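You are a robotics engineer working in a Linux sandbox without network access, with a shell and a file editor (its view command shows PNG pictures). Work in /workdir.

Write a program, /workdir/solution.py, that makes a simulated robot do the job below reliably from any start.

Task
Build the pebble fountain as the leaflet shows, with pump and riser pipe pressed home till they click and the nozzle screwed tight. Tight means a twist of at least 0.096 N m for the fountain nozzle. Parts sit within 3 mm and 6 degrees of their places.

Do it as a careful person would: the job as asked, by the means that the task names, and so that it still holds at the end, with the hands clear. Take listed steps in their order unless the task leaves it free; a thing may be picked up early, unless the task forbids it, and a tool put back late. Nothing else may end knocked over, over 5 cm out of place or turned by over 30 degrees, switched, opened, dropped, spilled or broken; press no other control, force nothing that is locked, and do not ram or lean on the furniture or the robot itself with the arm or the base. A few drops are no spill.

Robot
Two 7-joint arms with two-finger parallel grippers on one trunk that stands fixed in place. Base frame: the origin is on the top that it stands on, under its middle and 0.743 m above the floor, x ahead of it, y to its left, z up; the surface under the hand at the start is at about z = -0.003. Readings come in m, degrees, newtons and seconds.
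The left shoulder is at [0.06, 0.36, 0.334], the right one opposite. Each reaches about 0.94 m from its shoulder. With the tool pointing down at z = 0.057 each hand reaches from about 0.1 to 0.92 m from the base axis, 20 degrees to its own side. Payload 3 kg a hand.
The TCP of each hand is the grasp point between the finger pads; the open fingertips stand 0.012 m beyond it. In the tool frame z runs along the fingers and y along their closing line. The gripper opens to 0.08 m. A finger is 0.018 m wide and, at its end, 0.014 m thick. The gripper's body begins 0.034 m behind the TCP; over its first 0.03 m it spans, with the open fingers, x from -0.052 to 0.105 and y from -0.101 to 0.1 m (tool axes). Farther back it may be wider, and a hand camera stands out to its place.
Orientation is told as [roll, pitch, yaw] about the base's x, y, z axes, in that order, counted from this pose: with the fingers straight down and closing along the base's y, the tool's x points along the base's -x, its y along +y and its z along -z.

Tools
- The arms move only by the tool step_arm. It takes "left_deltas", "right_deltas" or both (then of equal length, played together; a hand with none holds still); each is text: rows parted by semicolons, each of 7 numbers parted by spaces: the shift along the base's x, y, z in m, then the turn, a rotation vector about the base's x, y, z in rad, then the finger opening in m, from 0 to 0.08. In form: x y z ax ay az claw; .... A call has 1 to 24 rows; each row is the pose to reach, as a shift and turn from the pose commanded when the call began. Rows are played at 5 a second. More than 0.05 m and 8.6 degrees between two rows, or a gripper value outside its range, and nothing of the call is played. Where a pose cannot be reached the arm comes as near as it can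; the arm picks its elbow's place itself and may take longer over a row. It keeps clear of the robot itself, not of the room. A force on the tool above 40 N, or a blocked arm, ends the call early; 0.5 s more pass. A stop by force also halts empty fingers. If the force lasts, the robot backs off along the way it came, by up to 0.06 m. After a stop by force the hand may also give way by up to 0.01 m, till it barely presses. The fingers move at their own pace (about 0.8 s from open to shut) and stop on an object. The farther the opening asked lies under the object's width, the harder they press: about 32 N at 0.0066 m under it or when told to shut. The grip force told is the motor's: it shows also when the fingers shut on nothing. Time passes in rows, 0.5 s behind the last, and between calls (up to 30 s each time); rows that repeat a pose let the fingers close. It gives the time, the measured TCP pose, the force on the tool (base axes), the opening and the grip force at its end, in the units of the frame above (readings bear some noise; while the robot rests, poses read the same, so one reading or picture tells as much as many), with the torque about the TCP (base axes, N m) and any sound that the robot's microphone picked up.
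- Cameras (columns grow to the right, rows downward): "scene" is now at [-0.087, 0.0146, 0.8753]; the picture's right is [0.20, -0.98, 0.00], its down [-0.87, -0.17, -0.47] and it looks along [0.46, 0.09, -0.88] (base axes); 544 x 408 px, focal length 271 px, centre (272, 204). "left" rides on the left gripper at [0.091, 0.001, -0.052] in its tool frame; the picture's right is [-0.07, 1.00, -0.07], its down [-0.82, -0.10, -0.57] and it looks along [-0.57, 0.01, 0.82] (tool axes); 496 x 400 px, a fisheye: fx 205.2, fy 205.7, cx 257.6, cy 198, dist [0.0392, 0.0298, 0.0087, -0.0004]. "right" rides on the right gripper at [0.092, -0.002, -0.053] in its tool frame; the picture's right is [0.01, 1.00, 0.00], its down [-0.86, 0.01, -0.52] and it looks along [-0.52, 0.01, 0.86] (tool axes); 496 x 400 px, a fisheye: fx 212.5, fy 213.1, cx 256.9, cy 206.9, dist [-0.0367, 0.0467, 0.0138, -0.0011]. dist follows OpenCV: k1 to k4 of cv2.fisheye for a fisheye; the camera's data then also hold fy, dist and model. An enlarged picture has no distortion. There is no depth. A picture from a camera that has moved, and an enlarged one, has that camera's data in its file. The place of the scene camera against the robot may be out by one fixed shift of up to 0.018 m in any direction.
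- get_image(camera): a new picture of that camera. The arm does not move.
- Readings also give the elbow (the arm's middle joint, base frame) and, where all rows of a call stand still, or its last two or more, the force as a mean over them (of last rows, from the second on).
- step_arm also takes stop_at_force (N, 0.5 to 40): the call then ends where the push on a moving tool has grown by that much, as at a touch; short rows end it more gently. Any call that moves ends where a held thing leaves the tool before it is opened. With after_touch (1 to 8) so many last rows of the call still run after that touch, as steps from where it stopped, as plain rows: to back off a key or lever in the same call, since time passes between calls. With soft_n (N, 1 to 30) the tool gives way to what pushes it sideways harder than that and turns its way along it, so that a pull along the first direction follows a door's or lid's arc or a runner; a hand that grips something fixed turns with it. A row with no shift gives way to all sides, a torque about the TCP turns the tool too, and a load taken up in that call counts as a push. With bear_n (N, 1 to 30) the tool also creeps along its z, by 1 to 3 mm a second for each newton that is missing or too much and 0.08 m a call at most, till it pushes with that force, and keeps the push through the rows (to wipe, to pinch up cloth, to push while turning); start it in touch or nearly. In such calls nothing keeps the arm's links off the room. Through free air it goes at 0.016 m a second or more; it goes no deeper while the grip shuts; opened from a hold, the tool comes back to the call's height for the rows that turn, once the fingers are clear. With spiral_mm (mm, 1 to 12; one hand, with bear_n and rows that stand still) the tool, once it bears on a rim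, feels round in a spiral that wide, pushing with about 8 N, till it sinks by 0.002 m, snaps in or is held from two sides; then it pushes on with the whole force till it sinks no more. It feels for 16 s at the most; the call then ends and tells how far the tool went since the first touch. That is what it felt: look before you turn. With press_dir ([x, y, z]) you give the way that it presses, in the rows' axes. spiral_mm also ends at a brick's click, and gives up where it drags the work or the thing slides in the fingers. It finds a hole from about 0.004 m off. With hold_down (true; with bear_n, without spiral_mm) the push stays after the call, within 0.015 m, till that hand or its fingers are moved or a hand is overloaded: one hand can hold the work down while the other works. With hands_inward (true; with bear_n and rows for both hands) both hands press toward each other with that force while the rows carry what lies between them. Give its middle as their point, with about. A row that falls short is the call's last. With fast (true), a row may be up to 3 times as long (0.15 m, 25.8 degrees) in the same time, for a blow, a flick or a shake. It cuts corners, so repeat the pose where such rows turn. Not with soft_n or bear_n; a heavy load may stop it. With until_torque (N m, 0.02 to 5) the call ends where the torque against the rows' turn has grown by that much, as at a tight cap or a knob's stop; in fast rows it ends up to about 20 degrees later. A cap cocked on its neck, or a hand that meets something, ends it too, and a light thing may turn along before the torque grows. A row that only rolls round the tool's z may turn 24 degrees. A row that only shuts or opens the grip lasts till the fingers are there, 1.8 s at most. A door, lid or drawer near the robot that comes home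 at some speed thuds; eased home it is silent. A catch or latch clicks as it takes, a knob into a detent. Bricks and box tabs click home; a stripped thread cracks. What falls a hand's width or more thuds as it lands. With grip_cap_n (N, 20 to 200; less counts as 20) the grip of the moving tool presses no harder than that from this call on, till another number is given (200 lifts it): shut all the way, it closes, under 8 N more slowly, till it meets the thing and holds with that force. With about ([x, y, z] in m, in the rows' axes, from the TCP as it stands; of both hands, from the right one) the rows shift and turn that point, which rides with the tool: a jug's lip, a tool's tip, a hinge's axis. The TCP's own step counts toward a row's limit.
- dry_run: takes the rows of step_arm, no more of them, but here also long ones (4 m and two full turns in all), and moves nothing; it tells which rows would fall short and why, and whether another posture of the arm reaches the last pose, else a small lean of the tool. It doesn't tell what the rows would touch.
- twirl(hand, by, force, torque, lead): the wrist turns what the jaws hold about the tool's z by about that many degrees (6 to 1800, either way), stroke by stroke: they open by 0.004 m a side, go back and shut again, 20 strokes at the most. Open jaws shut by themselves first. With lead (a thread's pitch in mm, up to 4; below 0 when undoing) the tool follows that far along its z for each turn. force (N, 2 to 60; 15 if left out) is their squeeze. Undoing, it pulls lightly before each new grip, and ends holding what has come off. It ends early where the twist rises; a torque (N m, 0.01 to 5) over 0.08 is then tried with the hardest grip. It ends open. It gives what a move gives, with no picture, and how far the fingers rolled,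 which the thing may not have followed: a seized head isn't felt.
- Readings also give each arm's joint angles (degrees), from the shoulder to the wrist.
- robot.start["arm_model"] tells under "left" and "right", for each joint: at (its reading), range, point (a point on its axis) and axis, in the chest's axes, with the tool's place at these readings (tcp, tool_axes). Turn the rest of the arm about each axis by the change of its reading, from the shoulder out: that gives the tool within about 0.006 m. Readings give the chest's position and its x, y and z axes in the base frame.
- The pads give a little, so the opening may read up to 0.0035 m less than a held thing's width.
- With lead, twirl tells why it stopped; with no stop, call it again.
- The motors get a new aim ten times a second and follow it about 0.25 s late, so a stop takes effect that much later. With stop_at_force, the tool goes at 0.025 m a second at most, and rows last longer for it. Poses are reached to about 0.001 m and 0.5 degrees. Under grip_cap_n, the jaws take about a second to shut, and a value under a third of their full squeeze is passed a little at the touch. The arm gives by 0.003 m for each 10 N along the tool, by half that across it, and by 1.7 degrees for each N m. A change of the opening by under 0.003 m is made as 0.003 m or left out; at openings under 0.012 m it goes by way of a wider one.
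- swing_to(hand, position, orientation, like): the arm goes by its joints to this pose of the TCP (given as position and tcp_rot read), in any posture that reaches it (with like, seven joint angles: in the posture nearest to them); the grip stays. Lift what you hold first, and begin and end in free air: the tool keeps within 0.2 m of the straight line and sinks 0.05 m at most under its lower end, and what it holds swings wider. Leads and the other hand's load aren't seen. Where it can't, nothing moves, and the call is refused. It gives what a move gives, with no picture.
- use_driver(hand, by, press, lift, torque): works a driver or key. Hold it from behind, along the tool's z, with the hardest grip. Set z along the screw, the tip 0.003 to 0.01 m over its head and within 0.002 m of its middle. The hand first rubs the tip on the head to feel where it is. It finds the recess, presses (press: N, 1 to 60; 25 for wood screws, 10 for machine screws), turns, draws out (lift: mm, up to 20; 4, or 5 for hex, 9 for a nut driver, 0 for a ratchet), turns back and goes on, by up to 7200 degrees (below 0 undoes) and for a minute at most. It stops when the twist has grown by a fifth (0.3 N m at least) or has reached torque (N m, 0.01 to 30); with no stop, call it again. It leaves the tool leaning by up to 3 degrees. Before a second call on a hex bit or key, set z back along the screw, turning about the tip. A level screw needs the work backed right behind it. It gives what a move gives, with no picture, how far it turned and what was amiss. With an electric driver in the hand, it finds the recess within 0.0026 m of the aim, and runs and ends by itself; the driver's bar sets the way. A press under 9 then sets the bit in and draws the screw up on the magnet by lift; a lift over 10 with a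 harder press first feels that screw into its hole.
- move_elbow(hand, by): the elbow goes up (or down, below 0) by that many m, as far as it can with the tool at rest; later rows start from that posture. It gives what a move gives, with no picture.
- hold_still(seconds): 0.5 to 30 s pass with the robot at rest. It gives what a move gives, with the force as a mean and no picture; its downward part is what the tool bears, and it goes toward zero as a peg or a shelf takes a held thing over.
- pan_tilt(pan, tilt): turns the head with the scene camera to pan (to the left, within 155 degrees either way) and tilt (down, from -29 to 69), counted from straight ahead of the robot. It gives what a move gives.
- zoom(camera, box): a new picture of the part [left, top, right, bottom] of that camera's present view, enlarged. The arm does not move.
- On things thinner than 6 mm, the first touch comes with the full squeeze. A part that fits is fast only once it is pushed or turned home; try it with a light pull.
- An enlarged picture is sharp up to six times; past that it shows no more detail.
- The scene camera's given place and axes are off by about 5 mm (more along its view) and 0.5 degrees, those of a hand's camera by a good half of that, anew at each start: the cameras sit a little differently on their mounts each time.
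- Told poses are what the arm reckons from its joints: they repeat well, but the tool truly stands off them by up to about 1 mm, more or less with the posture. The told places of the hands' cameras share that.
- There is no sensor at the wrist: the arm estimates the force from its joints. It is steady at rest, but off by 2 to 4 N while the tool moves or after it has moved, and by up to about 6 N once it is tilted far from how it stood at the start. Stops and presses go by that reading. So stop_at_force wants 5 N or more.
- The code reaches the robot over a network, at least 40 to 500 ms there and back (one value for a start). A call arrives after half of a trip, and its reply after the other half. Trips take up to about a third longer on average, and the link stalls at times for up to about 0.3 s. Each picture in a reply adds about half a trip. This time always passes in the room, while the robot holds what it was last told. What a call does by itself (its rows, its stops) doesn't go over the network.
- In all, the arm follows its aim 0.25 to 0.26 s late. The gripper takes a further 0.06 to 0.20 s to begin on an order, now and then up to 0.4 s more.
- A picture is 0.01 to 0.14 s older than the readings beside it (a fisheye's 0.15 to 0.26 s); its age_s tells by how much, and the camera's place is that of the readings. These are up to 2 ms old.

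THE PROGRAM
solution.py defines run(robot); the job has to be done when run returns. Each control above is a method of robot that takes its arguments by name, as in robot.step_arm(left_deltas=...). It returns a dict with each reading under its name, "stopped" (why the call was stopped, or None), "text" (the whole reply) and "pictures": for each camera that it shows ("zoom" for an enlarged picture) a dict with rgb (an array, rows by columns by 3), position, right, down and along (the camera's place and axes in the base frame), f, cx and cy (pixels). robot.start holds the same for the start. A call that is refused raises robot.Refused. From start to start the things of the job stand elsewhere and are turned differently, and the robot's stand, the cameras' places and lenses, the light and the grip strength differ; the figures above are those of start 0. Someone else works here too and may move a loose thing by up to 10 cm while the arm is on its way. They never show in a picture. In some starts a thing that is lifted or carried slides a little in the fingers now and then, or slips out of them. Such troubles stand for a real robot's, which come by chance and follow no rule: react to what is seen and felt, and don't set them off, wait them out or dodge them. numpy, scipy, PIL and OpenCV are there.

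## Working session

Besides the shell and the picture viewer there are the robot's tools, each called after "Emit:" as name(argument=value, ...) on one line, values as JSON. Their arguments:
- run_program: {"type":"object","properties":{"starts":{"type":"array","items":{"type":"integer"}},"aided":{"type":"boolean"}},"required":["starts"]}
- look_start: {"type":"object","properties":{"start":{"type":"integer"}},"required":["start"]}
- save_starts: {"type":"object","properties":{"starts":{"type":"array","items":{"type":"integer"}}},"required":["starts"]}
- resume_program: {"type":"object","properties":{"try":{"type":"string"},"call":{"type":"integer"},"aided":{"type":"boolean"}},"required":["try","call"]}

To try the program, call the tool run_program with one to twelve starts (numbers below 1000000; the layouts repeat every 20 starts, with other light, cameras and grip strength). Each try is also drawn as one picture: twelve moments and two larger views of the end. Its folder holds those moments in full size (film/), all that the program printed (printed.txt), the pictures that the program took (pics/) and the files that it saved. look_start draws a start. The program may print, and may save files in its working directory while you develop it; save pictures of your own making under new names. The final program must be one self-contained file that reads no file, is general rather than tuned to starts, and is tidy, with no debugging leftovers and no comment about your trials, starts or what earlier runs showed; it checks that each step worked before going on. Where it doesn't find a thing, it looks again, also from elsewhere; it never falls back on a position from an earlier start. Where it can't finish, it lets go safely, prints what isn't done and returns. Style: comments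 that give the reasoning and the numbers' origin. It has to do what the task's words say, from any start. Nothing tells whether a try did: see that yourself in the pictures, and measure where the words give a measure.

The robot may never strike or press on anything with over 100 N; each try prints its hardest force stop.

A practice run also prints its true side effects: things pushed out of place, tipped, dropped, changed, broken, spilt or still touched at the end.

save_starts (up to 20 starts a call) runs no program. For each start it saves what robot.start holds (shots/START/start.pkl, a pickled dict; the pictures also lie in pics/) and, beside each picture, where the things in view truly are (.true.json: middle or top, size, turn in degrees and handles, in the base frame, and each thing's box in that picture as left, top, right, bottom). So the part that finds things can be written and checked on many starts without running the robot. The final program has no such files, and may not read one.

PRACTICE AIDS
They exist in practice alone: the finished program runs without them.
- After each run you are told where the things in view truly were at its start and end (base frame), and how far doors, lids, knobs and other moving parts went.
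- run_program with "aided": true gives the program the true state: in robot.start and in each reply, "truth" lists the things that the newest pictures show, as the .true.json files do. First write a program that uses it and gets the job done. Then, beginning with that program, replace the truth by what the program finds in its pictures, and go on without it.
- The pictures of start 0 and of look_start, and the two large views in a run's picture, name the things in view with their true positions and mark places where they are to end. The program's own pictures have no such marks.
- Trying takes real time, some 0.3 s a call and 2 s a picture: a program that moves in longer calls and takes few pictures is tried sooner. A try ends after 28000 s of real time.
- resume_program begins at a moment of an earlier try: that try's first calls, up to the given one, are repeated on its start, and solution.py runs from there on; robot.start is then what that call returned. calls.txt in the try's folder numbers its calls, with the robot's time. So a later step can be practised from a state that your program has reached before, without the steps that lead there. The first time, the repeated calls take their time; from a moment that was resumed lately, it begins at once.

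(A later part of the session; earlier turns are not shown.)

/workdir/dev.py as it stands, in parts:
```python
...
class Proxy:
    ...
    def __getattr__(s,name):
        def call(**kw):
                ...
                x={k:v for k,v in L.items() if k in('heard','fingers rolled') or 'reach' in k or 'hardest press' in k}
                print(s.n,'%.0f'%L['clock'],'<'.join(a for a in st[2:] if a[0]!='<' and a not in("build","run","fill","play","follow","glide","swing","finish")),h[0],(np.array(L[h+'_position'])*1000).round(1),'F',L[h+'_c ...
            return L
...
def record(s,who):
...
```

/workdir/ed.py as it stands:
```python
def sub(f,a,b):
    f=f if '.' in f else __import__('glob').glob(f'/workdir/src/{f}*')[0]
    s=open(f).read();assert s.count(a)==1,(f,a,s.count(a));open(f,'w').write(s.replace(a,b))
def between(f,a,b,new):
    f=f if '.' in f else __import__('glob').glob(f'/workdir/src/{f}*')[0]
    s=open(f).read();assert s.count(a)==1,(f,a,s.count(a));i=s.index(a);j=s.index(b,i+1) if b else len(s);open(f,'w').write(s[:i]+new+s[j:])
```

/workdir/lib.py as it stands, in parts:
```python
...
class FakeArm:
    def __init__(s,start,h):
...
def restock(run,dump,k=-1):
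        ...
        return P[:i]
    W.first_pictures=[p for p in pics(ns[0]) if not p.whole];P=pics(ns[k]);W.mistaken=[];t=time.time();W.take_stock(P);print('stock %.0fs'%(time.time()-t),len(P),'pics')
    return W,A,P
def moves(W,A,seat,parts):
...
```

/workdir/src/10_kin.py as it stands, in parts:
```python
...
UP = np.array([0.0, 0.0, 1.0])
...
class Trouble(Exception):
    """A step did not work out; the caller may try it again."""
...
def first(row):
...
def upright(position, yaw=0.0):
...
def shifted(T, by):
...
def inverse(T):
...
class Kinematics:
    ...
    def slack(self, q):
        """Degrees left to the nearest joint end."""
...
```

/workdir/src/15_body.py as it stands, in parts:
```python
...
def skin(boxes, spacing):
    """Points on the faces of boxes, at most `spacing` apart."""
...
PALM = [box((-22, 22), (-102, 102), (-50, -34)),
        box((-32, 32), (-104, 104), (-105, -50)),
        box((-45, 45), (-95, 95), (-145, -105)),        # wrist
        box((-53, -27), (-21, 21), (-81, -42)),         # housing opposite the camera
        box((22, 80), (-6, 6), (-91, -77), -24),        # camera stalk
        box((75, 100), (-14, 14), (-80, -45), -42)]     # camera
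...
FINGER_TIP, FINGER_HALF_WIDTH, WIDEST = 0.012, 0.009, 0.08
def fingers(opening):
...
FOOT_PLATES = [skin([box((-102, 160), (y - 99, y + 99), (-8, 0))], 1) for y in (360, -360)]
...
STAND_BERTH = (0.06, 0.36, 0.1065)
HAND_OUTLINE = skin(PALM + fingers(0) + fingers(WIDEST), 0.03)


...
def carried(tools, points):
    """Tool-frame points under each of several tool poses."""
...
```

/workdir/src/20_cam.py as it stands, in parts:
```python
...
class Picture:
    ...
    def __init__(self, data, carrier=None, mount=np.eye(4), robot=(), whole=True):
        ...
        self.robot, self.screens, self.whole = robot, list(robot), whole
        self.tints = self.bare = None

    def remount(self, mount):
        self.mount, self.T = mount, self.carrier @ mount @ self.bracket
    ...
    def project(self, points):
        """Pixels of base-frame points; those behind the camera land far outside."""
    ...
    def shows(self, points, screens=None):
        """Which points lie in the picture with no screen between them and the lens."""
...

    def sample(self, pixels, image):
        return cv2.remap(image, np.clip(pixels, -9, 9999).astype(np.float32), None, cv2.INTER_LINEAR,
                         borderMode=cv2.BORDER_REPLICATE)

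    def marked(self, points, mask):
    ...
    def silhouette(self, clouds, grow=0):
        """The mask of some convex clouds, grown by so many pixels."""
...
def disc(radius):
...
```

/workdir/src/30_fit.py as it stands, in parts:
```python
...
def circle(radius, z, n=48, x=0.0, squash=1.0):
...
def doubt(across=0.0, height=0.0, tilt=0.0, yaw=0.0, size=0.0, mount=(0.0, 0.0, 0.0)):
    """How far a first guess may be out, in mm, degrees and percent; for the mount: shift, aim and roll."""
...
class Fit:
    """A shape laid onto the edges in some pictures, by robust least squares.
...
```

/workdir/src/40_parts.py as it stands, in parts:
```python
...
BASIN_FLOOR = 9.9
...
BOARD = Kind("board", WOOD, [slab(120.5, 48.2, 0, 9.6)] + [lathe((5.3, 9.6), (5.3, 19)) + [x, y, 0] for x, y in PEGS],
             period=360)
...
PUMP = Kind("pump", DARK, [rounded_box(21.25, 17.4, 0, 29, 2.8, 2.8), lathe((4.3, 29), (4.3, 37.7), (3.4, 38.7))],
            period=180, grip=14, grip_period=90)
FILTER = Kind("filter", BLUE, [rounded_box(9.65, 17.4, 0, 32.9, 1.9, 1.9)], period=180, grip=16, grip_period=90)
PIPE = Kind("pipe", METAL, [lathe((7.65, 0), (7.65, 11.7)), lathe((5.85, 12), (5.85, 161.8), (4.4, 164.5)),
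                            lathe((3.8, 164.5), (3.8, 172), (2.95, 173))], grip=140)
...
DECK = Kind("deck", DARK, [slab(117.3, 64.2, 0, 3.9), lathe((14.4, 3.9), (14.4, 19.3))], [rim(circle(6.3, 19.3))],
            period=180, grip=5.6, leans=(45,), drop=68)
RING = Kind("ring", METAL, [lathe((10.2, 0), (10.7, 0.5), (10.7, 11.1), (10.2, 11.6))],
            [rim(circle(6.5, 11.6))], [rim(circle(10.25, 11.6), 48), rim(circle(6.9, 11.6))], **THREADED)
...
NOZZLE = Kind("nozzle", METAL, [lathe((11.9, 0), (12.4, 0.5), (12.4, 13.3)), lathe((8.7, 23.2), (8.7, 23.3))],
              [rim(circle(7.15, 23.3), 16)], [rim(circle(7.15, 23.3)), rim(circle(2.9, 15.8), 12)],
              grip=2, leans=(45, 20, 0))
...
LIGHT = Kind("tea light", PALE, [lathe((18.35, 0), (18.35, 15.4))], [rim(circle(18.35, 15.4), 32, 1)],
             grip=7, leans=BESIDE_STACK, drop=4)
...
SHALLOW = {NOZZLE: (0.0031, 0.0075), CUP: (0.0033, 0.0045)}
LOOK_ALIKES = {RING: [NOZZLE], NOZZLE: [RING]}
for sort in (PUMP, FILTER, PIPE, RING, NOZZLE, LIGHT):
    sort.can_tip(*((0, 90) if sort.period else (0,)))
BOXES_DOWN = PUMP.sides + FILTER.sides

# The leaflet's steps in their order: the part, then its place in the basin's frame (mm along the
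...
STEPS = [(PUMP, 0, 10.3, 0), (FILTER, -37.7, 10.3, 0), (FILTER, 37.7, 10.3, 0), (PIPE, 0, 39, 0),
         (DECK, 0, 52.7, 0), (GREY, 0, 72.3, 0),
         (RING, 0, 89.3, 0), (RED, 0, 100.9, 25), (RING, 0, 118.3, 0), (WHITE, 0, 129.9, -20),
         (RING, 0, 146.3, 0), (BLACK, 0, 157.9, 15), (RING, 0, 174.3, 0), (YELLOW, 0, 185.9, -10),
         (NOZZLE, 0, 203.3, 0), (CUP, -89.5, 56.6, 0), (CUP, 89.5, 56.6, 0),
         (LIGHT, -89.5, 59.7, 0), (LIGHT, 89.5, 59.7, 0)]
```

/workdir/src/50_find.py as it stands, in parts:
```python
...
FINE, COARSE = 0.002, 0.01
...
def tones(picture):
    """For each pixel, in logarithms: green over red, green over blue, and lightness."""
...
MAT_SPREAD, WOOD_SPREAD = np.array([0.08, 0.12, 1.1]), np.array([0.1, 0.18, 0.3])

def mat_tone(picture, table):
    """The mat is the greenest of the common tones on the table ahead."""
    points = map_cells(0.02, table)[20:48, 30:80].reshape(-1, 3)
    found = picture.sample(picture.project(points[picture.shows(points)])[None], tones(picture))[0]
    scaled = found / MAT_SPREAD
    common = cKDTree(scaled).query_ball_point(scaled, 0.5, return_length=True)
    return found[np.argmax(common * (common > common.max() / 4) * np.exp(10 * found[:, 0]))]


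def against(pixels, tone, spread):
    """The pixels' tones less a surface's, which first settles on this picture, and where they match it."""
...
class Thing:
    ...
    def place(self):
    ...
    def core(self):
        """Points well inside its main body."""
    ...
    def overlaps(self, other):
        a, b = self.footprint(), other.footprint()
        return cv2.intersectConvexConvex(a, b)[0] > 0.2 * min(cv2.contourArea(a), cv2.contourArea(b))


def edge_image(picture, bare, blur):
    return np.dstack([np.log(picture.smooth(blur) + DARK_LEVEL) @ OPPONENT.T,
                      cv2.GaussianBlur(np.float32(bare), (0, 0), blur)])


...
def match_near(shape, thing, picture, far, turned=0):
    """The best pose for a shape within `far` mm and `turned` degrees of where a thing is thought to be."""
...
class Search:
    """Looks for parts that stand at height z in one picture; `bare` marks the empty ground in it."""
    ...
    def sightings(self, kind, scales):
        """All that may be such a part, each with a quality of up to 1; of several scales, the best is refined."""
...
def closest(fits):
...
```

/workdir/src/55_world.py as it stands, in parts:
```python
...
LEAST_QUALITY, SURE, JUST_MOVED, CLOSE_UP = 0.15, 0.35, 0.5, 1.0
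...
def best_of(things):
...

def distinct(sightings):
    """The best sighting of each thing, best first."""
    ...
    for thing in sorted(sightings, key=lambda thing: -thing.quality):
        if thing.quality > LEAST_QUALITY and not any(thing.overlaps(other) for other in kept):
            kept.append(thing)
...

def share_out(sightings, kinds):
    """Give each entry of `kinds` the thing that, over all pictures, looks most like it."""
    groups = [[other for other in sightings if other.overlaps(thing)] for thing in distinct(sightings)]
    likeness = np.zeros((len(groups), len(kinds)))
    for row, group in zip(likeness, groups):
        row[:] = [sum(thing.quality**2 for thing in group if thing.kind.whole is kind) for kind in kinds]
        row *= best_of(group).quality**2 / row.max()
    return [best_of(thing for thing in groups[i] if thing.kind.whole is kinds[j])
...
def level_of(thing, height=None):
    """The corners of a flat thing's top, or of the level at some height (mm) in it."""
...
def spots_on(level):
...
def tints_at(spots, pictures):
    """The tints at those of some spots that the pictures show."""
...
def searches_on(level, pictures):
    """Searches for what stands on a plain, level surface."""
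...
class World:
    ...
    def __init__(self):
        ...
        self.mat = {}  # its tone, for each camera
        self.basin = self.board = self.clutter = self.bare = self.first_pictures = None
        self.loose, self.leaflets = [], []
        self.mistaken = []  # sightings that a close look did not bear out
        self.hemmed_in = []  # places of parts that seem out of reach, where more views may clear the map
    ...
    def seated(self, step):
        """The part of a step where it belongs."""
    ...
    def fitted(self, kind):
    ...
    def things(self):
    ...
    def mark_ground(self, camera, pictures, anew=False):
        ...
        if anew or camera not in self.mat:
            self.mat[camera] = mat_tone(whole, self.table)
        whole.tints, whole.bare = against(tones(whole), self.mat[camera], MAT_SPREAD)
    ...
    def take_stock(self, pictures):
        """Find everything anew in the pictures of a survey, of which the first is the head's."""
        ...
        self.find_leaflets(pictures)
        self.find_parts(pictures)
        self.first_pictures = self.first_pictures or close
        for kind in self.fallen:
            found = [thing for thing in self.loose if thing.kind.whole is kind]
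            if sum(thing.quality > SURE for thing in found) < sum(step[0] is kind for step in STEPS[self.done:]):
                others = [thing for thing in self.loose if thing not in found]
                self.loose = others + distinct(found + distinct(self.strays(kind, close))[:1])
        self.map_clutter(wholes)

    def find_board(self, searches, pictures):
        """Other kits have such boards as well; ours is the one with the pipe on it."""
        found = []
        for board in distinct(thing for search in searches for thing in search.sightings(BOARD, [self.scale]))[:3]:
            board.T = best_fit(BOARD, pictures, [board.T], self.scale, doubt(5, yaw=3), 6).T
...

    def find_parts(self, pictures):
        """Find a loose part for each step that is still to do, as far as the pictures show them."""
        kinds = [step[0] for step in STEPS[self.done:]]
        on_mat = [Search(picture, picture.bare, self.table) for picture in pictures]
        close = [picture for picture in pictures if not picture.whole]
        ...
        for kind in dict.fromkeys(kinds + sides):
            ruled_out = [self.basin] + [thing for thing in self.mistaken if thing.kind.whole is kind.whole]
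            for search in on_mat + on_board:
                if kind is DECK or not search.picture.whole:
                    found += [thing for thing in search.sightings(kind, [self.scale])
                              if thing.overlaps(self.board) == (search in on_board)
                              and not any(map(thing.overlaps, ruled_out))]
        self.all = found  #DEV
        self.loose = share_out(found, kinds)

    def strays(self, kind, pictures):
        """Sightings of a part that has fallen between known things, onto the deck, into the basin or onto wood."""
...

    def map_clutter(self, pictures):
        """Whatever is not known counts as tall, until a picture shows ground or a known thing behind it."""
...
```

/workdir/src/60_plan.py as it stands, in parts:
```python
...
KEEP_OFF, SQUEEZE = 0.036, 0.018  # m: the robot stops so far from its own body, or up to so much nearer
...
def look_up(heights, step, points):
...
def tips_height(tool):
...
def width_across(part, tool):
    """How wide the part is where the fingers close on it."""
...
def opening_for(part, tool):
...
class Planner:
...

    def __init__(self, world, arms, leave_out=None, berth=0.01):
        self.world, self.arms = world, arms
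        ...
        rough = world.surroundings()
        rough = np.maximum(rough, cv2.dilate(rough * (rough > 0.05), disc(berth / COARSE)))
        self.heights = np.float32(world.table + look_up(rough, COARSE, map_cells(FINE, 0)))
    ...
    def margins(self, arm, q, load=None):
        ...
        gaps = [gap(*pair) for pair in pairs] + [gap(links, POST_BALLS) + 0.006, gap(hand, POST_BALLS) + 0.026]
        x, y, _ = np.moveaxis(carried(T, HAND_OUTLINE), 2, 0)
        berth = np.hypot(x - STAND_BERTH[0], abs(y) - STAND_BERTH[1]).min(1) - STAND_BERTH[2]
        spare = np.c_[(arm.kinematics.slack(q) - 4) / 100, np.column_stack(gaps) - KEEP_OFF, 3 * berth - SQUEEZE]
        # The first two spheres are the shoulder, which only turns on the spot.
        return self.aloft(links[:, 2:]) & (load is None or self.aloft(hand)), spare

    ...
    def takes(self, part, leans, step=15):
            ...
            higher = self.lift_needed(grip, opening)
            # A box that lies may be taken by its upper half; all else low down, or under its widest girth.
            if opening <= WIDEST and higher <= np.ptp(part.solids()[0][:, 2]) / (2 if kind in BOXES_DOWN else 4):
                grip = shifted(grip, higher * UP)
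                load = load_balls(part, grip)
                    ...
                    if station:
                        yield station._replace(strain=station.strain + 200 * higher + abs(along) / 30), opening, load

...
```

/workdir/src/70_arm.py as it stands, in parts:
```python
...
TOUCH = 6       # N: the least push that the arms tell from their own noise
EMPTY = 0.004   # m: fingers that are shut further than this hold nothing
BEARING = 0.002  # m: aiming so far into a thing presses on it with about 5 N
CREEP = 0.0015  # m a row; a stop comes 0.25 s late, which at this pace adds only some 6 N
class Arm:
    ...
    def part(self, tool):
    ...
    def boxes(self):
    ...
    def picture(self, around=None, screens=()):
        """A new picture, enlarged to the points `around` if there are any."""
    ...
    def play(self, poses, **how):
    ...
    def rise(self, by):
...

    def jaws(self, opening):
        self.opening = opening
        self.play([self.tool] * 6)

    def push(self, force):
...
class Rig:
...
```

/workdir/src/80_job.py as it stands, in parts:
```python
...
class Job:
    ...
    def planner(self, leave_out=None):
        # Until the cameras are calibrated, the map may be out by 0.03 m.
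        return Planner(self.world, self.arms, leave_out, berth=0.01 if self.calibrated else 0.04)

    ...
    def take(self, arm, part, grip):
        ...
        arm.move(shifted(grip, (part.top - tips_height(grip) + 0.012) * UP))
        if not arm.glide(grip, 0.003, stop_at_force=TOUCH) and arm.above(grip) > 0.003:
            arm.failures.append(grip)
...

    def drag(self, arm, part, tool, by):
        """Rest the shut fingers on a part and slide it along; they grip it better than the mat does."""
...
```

```bash
cd /workdir; cat > tmp/e.py <<'E'
from ed import *
# robust sampling
sub('20','''    def sample(self, pixels, image):
''','''    def sample(self, pixels, image):
        if not pixels.size:
            return np.zeros(pixels.shape[:2] + image.shape[2:])
''')
sub('50','''    found = picture.sample(picture.project(points[picture.shows(points)])[None], tones(picture))[0]
''','''    found = picture.sample(picture.project(points[picture.shows(points)])[None], tones(picture))[0]
    if len(found) < 50:
        return known
''')
sub('50','''def mat_tone(picture, table):
    """The mat is the greenest of the common tones on the table ahead."""''','''def mat_tone(picture, table, known):
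    """The mat is the greenest of the common tones on the table ahead, if that is in view."""''')
sub('55','mat_tone(whole, self.table)','mat_tone(whole, self.table, self.mat.get(camera))')
# strays go into the common pool
sub('50','''        return cv2.intersectConvexConvex(a, b)[0] > 0.2 * min(cv2.contourArea(a), cv2.contourArea(b))
''','''        return cv2.intersectConvexConvex(a, b)[0] > 0.2 * min(cv2.contourArea(a), cv2.contourArea(b))

    def clashes(self, other):
        """Whether both claim the same room, rather than that one lies on the other."""
        a, b = (thing.solids()[0][:, 2] for thing in (self, other))
        return min(a.max(), b.max()) > max(a.min(), b.min()) + 0.001 and self.overlaps(other)
''')
sub('55','not any(thing.overlaps(other) for other in kept)','not any(map(thing.clashes, kept))')
sub('55','groups = [[other for other in sightings if other.overlaps(thing)] for thing in distinct(sightings)]','groups = [list(filter(thing.clashes, sightings)) for thing in distinct(sightings)]')
between('55','        self.find_parts(pictures)','        self.map_clutter(wholes)','''        self.first_pictures = self.first_pictures or close
        kinds = [step[0] for step in STEPS[self.done:]]
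        found = self.find_parts(kinds, pictures)
        self.loose = share_out(found, kinds)
        if sum(thing.quality > SURE for thing in self.loose) < len(kinds):
            self.loose = share_out(found + self.strays(self.fallen.intersection(kinds), close), kinds)
''')
sub('55','''    def find_parts(self, pictures):
        """Find a loose part for each step that is still to do, as far as the pictures show them."""
        kinds = [step[0] for step in STEPS[self.done:]]
''','''    def find_parts(self, kinds, pictures):
        """Sightings of parts that lie free on the mat or on the board."""
''')
sub('55','''        self.all = found  #DEV
        self.loose = share_out(found, kinds)
''','''        self.all = found  #DEV
        return found
''')
between('55','    def strays(','    def map_clutter','''    def strays(self, kinds, pictures):
        """Sightings of parts that have fallen between known things, onto the deck, into the basin or onto wood."""
        sure = [thing for thing in self.things() if thing.quality > SURE]
        top, decks = level_of(self.board), [thing for thing in sure if thing.kind is DECK]
        wood = np.median(tints_at(spots_on(top), pictures), 0)
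        solids = FOOT_PLATES + [solid for thing in sure for solid in thing.solids()]
        grounds = {deck: searches_on(level_of(deck), pictures) for deck in decks}
        grounds[None] = chain((Search(p, p.bare | p.silhouette(solids), self.table) for p in pictures),
                              (Search(p, against(p.tints, wood, WOOD_SPREAD)[1], top[0, 2]) for p in pictures))
        if not any(map(self.basin.overlaps, decks)):
            grounds[self.basin] = searches_on(level_of(self.basin, BASIN_FLOOR), pictures)

        def is_new(thing, ground):
            """Off the mat, what has been there from the first belongs to someone else."""
            then, now = (tints_at(thing.core(), some) for some in (self.first_pictures, pictures))
            changed = len(then) and len(now) and np.linalg.norm((now.mean(0) - then.mean(0)) / WOOD_SPREAD) > 1
            taken = any(thing.clashes(other) for other in sure + self.mistaken if not ground or other is not self.basin)
            return (changed or thing.place[2] < self.table + 0.001) and thing.overlaps(ground or thing) and not taken

        sorts = [sort for kind in kinds for sort in [kind] + kind.sides]
        return [thing for ground in grounds if sorts for search in grounds[ground] for sort in sorts
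                for thing in search.sightings(sort, [self.scale]) if is_new(thing, ground)]

''')
# higher grips
sub('40','''BOXES_DOWN = PUMP.sides + FILTER.sides
''','''SHEER = [RING, NOZZLE] + PUMP.sides + FILTER.sides  # their sides hold the fingers up to the top
''')
sub('60','''            # A box that lies may be taken by its upper half; all else low down, or under its widest girth.
            if opening <= WIDEST and higher <= np.ptp(part.solids()[0][:, 2]) / (2 if kind in BOXES_DOWN else 4):
''','''            if opening <= WIDEST and higher <= np.ptp(part.solids()[0][:, 2]) / (2 if kind in SHEER else 4):
''')
sub('60','200 * higher','400 * higher')
E
./py tmp/e.py; cat > tmp/a.py <<'E'
from lib import *
d=sorted(glob.glob('runs/050*123/t*.pkl'))[-1]
for k in(-2,-3):
    W,A,P=restock('050*123',os.path.basename(d)[:-4],k)
    print([(t.kind.name,t.kind.tipped,t.place.round(3).tolist(),round(t.quality,2)) for t in W.loose if t.kind.whole in(RING,NOZZLE)],flush=True)
    R=[t for t in W.loose if t.kind.whole is RING];print(moves(W,A,W.seated(STEPS[12]),R)[0])
E
timeout 500 ./py tmp/a.py
```

```text
stock 26s 19 pics
[('ring', True, [0.245, -0.027, -0.003], np.float64(0.54)), ('nozzle', False, [0.243, -0.03, -0.003], np.float64(0.41))]
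(-nozzle)>r45:11
stock 26s 19 pics
[('ring', False, [0.246, -0.031, -0.003], np.float64(0.54))]
r45:3
```

```bash
cd /workdir; cat > tmp/e.py <<'E'
from ed import *
between('55','def distinct(','    likeness = np.zeros','''def grouped(sightings):
    """The sightings of each thing, best first."""
    groups = []
    for thing in sorted(sightings, key=lambda thing: -thing.quality):
        group = next((group for group in groups if thing.clashes(group[0])), None)
        if group:
            group.append(thing)
        elif thing.quality > LEAST_QUALITY:
            groups.append([thing])
    return groups


def share_out(sightings, kinds):
    """Give each entry of `kinds` the thing that, over all pictures, looks most like it."""
    groups = grouped(sightings)
''')
sub('55','best_of(group).quality**2','group[0].quality**2')
sub('55','''        for board in distinct(thing for search in searches for thing in search.sightings(BOARD, [self.scale]))[:3]:''','''        for board, *_ in grouped(thing for search in searches for thing in search.sightings(BOARD, [self.scale]))[:3]:''')
E
./py tmp/e.py; grep -n distinct src/*.py *.py | grep -v solution; cat > tmp/a.py <<'E'
from lib import *
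d=sorted(glob.glob('runs/050*123/t*.pkl'))[-1]
W,A,P=restock('050*123',os.path.basename(d)[:-4],-3)
print([(t.kind.name,t.kind.tipped,t.place.round(3).tolist(),round(t.quality,2)) for t in W.loose if t.kind.whole in(RING,NOZZLE)],flush=True)
deck=W.fitted(DECK);close=[copy(p) for p in P if not p.whole]
for p in close: p.screens=p.robot
for s in searches_on(level_of(deck),close):
    for t in s.sightings(RING,[W.scale]):
        then, now = (tints_at(t.core(), some) for some in (W.first_pictures, close))
        print(s.picture.n,t.place.round(3),round(t.quality,2),then.mean(0),now.mean(0),[o.kind.name for o in W.things() if t.clashes(o)])
E
timeout 500 ./py tmp/a.py
```

```text
stock 25s 19 pics
[('ring', False, [0.246, -0.031, -0.003], np.float64(0.54))]
725 [ 0.37 -0.23  0.05] 0.17 [-0.12 -0.02  0.61] [-0.15 -0.1  -0.64] ['basin']
725 [ 0.37 -0.16  0.05] 0.13 [-0.13 -0.01  0.5 ] [-0.17 -0.08 -0.78] ['basin']
725 [ 0.38 -0.24  0.05] 0.19 [-0.12 -0.02  0.61] [-0.15 -0.09 -0.5 ] ['basin']
725 [ 0.31 -0.2   0.05] 0.15 [-0.1   0.07  0.27] [-0.1   0.06  0.28] []
725 [ 0.38 -0.07  0.05] 0.14 [-0.11  0.05  0.46] [-0.11  0.05  0.35] ['basin']
728 [ 0.37 -0.35  0.05] 0.15 [-0.09 -0.06  0.59] [-0.09 -0.05  0.49] []
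728 [ 0.46 -0.31  0.05] 0.18 [-0.16  0.06  0.65] [-0.16 -0.    0.05] ['basin']
729 [ 0.38 -0.16  0.05] 0.09 [-0.14 -0.01  0.27] [-0.18 -0.06 -0.52] ['basin']
729 [ 0.46 -0.31  0.05] 0.14 [-0.15  0.03  0.69] [-0.15 -0.    0.28] ['basin']
729 [ 0.4  -0.16  0.05] 0.18 [-0.12 -0.03  0.75] [-0.16 -0.06  0.19] ['basin']
729 [ 0.43 -0.26  0.05] 0.16 [-0.15  0.05  0.71] [-0.13 -0.08  0.28] ['basin']
729 [ 0.43 -0.1   0.05] 0.38 [-0.17  0.09  0.48] [-0.53  0.25 -0.24] ['basin']
735 [ 0.34 -0.32  0.05] 0.1 [-0.13  0.02  0.66] [-0.13 -0.01  0.37] ['basin']
735 [ 0.41 -0.32  0.05] 0.09 [-0.11  0.02  0.37] [-0.11  0.02  0.21] ['basin']
735 [ 0.4  -0.2   0.05] 0.12 [-0.11 -0.04  0.86] [-0.52  0.01 -0.32] ['basin']
735 [ 0.43 -0.1   0.05] 0.35 [-0.17  0.08  0.48] [-0.53  0.24 -0.26] ['basin']
735 [ 0.36 -0.2   0.05] 0.25 [-0.11 -0.04  0.81] [-0.25  0.01 -0.91] ['basin']
```

```bash
cd /workdir; cat > tmp/e.py <<'E'
from ed import *
sub('55','''def share_out(sightings, kinds):
    """Give each entry of `kinds` the thing that, over all pictures, looks most like it."""
    groups = grouped(sightings)
''','''def share_out(sightings, kinds, mistaken):
    """Give each entry of `kinds` the thing that, over all pictures, looks most like it."""
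    alike = [Thing(kind, thing.T, thing.scale, 0.7 * thing.quality)
             for thing in sightings for kind in LOOK_ALIKES.get(thing.kind.whole, []) if kind in kinds]
    groups = grouped(thing for thing in sightings + alike
                     if not any(other.kind.whole is thing.kind.whole and other.clashes(thing) for other in mistaken))
''')
sub('55','share_out(found, kinds)','share_out(found, kinds, self.mistaken)')
sub('55','close), kinds)','close), kinds, self.mistaken)')
sub('55','''            ruled_out = [self.basin] + [thing for thing in self.mistaken if thing.kind.whole is kind.whole]
''','')
sub('55','''(search in on_board)
                              and not any(map(thing.overlaps, ruled_out))]''','''(search in on_board) and not thing.overlaps(self.basin)]''')
sub('55','for other in sure + self.mistaken if not ground','for other in sure if not ground')
# gentle grip, propped parts, overhang
sub('70','''    def jaws(self, opening):
        self.opening = opening
        self.play([self.tool] * 6)
''','''    def jaws(self, opening, squeeze=FULL_SQUEEZE):
        self.opening = opening
        self.play([self.tool] * (6 if squeeze == FULL_SQUEEZE else 12), grip_cap_n=squeeze)
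''')
sub('70','''BEARING =''','''LEAST_SQUEEZE, FULL_SQUEEZE = 20, 200  # N: the range of grip_cap_n
BEARING =''')
sub('15','''HAND_OUTLINE = skin(PALM + fingers(0) + fingers(WIDEST), 0.03)
''','''STAND_OVERHANG = 0.03  # m: from this height up, a stand is solid to 15 mm inside that circle
HAND_OUTLINE = skin(PALM + fingers(0) + fingers(WIDEST), 0.03)


def berth(points):
    """How far some points keep outside those circles."""
    x, y, radius = STAND_BERTH
    return np.hypot(points[..., 0] - x, abs(points[..., 1]) - y).min(-1) - radius
''')
sub('60','''        x, y, _ = np.moveaxis(carried(T, HAND_OUTLINE), 2, 0)
        berth = np.hypot(x - STAND_BERTH[0], abs(y) - STAND_BERTH[1]).min(1) - STAND_BERTH[2]
        spare = np.c_[(arm.kinematics.slack(q) - 4) / 100, np.column_stack(gaps) - KEEP_OFF, 3 * berth - SQUEEZE]
''','''        spare = np.c_[(arm.kinematics.slack(q) - 4) / 100, np.column_stack(gaps) - KEEP_OFF,
                      3 * berth(carried(T, HAND_OUTLINE)) - SQUEEZE]
''')
sub('60','''    def __init__(self, world, arms, leave_out=None, berth=0.01):''','''    def __init__(self, world, arms, leave_out=None, doubtful=0.01):''')
sub('60','disc(berth / COARSE)','disc(doubtful / COARSE)')
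sub('80','berth=0.01 if','doubtful=0.01 if')
between('80','        if not arm.glide(grip, 0.003, stop_at_force=TOUCH)','    def drag(','''        # A fallen part may lie propped up, so that the fingers land early. That will do if they are beside it.
        early = not arm.glide(grip, 0.003, stop_at_force=TOUCH) and arm.above(grip) > 0.003
        if early:
            if kind.whole not in self.world.fallen or tips_height(arm.tool) > part.top - 0.005:
                arm.failures.append(grip)
                raise Trouble(f"the fingers met something beside the {kind.name}")
            arm.rise(0.003)
        arm.jaws(0, LEAST_SQUEEZE if kind.whole in SOFT else FULL_SQUEEZE)
        narrowest = np.ptp(kind.solids[kind in (PIPE, DECK)][:, :2], axis=0).min() * part.scale / 1000
        if not 0.9 * narrowest - 0.003 < arm.width < width_across(part, grip) + 0.002:
            arm.jaws(opening_for(part, grip))
            self.world.mistaken.append(part)
            raise Trouble(f"the fingers did not close on the {kind.name}")
        picture = arm.picture(surround(part, 0.006))
        guesses = [part.T, match_near(kind.shape, part, picture, 3)]  # the jaws have centred it
        guesses += [shifted(part.T, arm.above(grip) * UP)] * bool(early)
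        sigma = doubt(2, 0.8 + early, (kind.whole is PIPE) + 2 * early, 2 * bool(kind.period), size=0.4)
        fit = closest(Fit(kind.shape, [picture], T, part.scale, sigma, 2) for T in guesses)
        record(fit, 'take')  #DEV
        arm.held = Thing(kind, inverse(arm.tool) @ fit.T, fit.scale)
        self.world.loose.remove(part)
        self.lift_off(arm)

    def lift_off(self, arm):
        """Lift the held part. If it reaches under an arm's stand, draw it out first, and lift it past that."""
        points = skin(arm.part(arm.tool).boxes()[:1], 0.008)
        if berth(points) > 0:
            arm.rise(0.04)
            return
        up = np.clip(STAND_OVERHANG - 0.004 - points[:, 2].max(), 0.002, 0.025)
        heights = self.planner().heights
        ways = [by for radius in (0.01, 0.02, 0.03, 0.045, 0.06) for by in circle(radius, 0, 16)]
        out = min(ways, key=lambda by: np.mean(look_up(heights, FINE, points + by) > points[:, 2] + up)
                  + 0.1 * np.linalg.norm(by) - 10 * min(0, berth(points + by)))
        arm.rise(up)
        arm.glide(shifted(arm.tool, out), 0.005, stop_at_force=TOUCH)
        arm.glide(shifted(arm.tool, 0.14 * UP), 0.015)

''')
sub('40','''LOOK_ALIKES =''','''SOFT = (LIGHT,)  # its foil does not stand the full squeeze
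LOOK_ALIKES =''')
E
./py tmp/e.py; sed -i "s/'w',L\[h+'_gripper_width'\],/'w',L[h+'_gripper_width'],L[h+'_gripper_force'],/" dev.py; cat > tmp/a.py <<'E'
from lib import *
d=sorted(glob.glob('runs/050*123/t*.pkl'))[-1]
W,A,P=restock('050*123',os.path.basename(d)[:-4],-3)
print([(t.kind.name,t.kind.tipped,t.place.round(3).tolist(),round(t.quality,2)) for t in W.loose if t.kind.whole in(RING,NOZZLE)],flush=True)
W.mistaken=[Thing(RING,upright([.243,-.03,W.table]),1)]
for p in P: p.screens=list(p.robot)
W.take_stock(P)
print([(t.kind.name,t.kind.tipped,t.place.round(3).tolist(),round(t.quality,2)) for t in W.loose if t.kind.whole in(RING,NOZZLE)],flush=True)
R=[t for t in W.loose if t.kind.whole is RING];print(moves(W,A,W.seated(STEPS[12]),R)[0])
E
timeout 500 ./py tmp/a.py
```

```text
stock 26s 19 pics
[('ring', False, [0.246, -0.031, -0.003], np.float64(0.54)), ('nozzle', False, [0.099, 0.611, -0.003], np.float64(0.28))]
[('ring', True, [0.099, 0.611, -0.003], np.float64(0.41)), ('nozzle', False, [0.243, -0.03, -0.003], np.float64(0.4))]
Dl59:44>Ll0:16>r30:6
```

```bash
cd /workdir; cat > tmp/e.py <<'E'
from ed import *
between('55','        self.first_pictures = self.first_pictures or close','        self.map_clutter(wholes)','''        kinds = [step[0] for step in STEPS[self.done:]]
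        found = self.weighed(self.find_parts(kinds, pictures), close)
        self.loose = share_out(found, kinds, self.mistaken)
        if sum(thing.quality > SURE for thing in self.loose) < len(kinds):
            found += self.weighed(self.strays(self.fallen.intersection(kinds), close), close)
            self.loose = share_out(found, kinds, self.mistaken)
        if not self.first_pictures:
            self.first_pictures, self.first_parts = close, list(map(copy, self.loose))
''')
sub('55','''    def find_board(self''','''    def weighed(self, sightings, pictures):
        """What has lain there from the first, and was not counted to the kit then, is likely someone else's."""
        for thing in sightings:
            if self.first_parts and thing.quality > LEAST_QUALITY and not any(map(thing.clashes, self.first_parts)):
                then, now = (tints_at(thing.core(), some) for some in (self.first_pictures, pictures))
                if len(then) and len(now) and np.linalg.norm((now.mean(0) - then.mean(0)) / WOOD_SPREAD) < 1:
                    thing.quality *= 0.6
        return sightings

    def find_board(self''')
sub('55','''self.bare = self.first_pictures = None
        self.loose, self.leaflets = [], []
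''','''self.bare = None
        self.loose, self.leaflets, self.first_pictures, self.first_parts = [], [], [], []
''')
between('55','''
        def is_new(thing, ground):''','    def map_clutter','''        sorts = [sort for kind in kinds for sort in [kind] + kind.sides]
        return [thing for ground in grounds if sorts for search in grounds[ground] for sort in sorts
                for thing in search.sightings(sort, [self.scale]) if thing.overlaps(ground or thing)
                and not any(thing.clashes(other) for other in sure if not ground or other is not self.basin)]

''')
E
./py tmp/e.py; sed -i 's/    W.first_pictures=\[p for p/    W.first_parts=loadstate(run+"\/s%d"%min(int(os.path.basename(f)[1:-4]) for f in glob.glob(f"runs\/{run}\/s*.pkl")))[0].loose;W.first_pictures=[p for p/' lib.py; timeout 500 ./py tmp/a.py
```

```text
stock 26s 19 pics
[('ring', False, [0.246, -0.031, -0.003], np.float64(0.54)), ('nozzle', False, [0.079, 0.929, 0.007], np.float64(0.27))]
[('nozzle', False, [0.243, -0.03, -0.003], np.float64(0.4)), ('ring', True, [0.079, 0.929, 0.007], np.float64(0.38))]
(-nozzle)>(-yellow pebble)>(-tea light)>(-tea light)>(-cup)>(-cup)>XXloop
```

```bash
cd /workdir; cat > tmp/e.py <<'E'
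from ed import *
between('55','    def weighed(','    def find_board','''    def weighed(self, sightings, pictures):
        """A thing that was not counted to the kit at first is less likely ours if it lay there then, or lies far off."""
        for thing in sightings:
            if self.first_parts and thing.quality > LEAST_QUALITY and not any(map(thing.clashes, self.first_parts)):
                then, now = (tints_at(thing.core(), some) for some in (self.first_pictures, pictures))
                old = len(then) and len(now) and np.linalg.norm((now.mean(0) - then.mean(0)) / WOOD_SPREAD) < 1
                if old or all(np.linalg.norm(thing.place - part.place) > 0.25 for part in self.first_parts):
                    thing.quality *= 0.6
        return sightings

''')
E
./py tmp/e.py; timeout 500 ./py tmp/a.py; cat t6.py
```

```text
stock 28s 19 pics
[('ring', False, [0.246, -0.031, -0.003], np.float64(0.54)), ('nozzle', False, [0.427, -0.1, 0.054], np.float64(0.27))]
[('nozzle', False, [0.243, -0.03, -0.003], np.float64(0.4)), ('ring', False, [0.427, -0.1, 0.054], np.float64(0.38))]
r45:5
exec(open('lib.py').read())
from multiprocessing import Pool
cv2.setNumThreads(1)
def one(s):
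    t0=time.time()
    S,P,W=trueworld(s)
    W.find_parts(P);W.find_leaflets(P);miss=[st[0] for st in STEPS];[miss.remove(t.kind) for t in W.loose];W.loose.sort(key=lambda t:-t.quality);W.map_clutter([p for p in P if p.whole])
    bad=[];errs=[]
    for t in S['truth'][1:]:
        d=min([1000*np.linalg.norm(f.place[:2]-t['centre'][:2]) for f in W.loose if f.kind is NAMES[t['name']]],default=999)
        if d>8: bad.append((t['name'],t['centre'],int(d)))
        else: errs.append(d)
    false=best_of(t for t in W.all if not any(t.overlaps(o) for o in W.loose+[W.basin]))
    conf=max((t.quality/o.quality,t.kind.name,o.kind.name) for t in W.all for o in W.loose if t.kind is not o.kind and t.overlaps(o))
    print(s,'%.0fs'%(time.time()-t0),'miss',[k.name for k in miss],bad,'err %.1f'%max(errs),'low',[(t.kind.name,'%.2f'%t.quality) for t in W.loose[-2:]],'false %s %.2f'%(false.kind.name,false.quality),'conf %.2f %s/%s'%conf,flush=True)
    row=[]
    for t in sorted(W.loose,key=lambda t:t.kind.name):
        u=t.pic.project(t.place);r=pixels_per_mm(t.pic,t.place)*(t.kind.radius+15)
        row.append(cv2.resize(cv2.getRectSubPix(t.pic.rgb[:,:,::-1].copy(),(int(2*r),)*2,tuple(u)),(80,80)))
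    pickle.dump(dict(basin=W.basin.T,scale=W.scale,board=W.board.T,clutter=W.clutter,bare=W.bare,leaflets=[(l.T,l.scale) for l in W.leaflets],start=S['start'],loose=[(t.kind.name,t.T,t.quality) for t in W.loose]),open(f'tmp/w{s}.pkl','wb'))
    return np.hstack(row)
with Pool(2) as p: ims=p.map(one,[int(a) for a in sys.argv[1:]] or STARTS,1)
mont(ims,'tmp/a.png',1,1)
```

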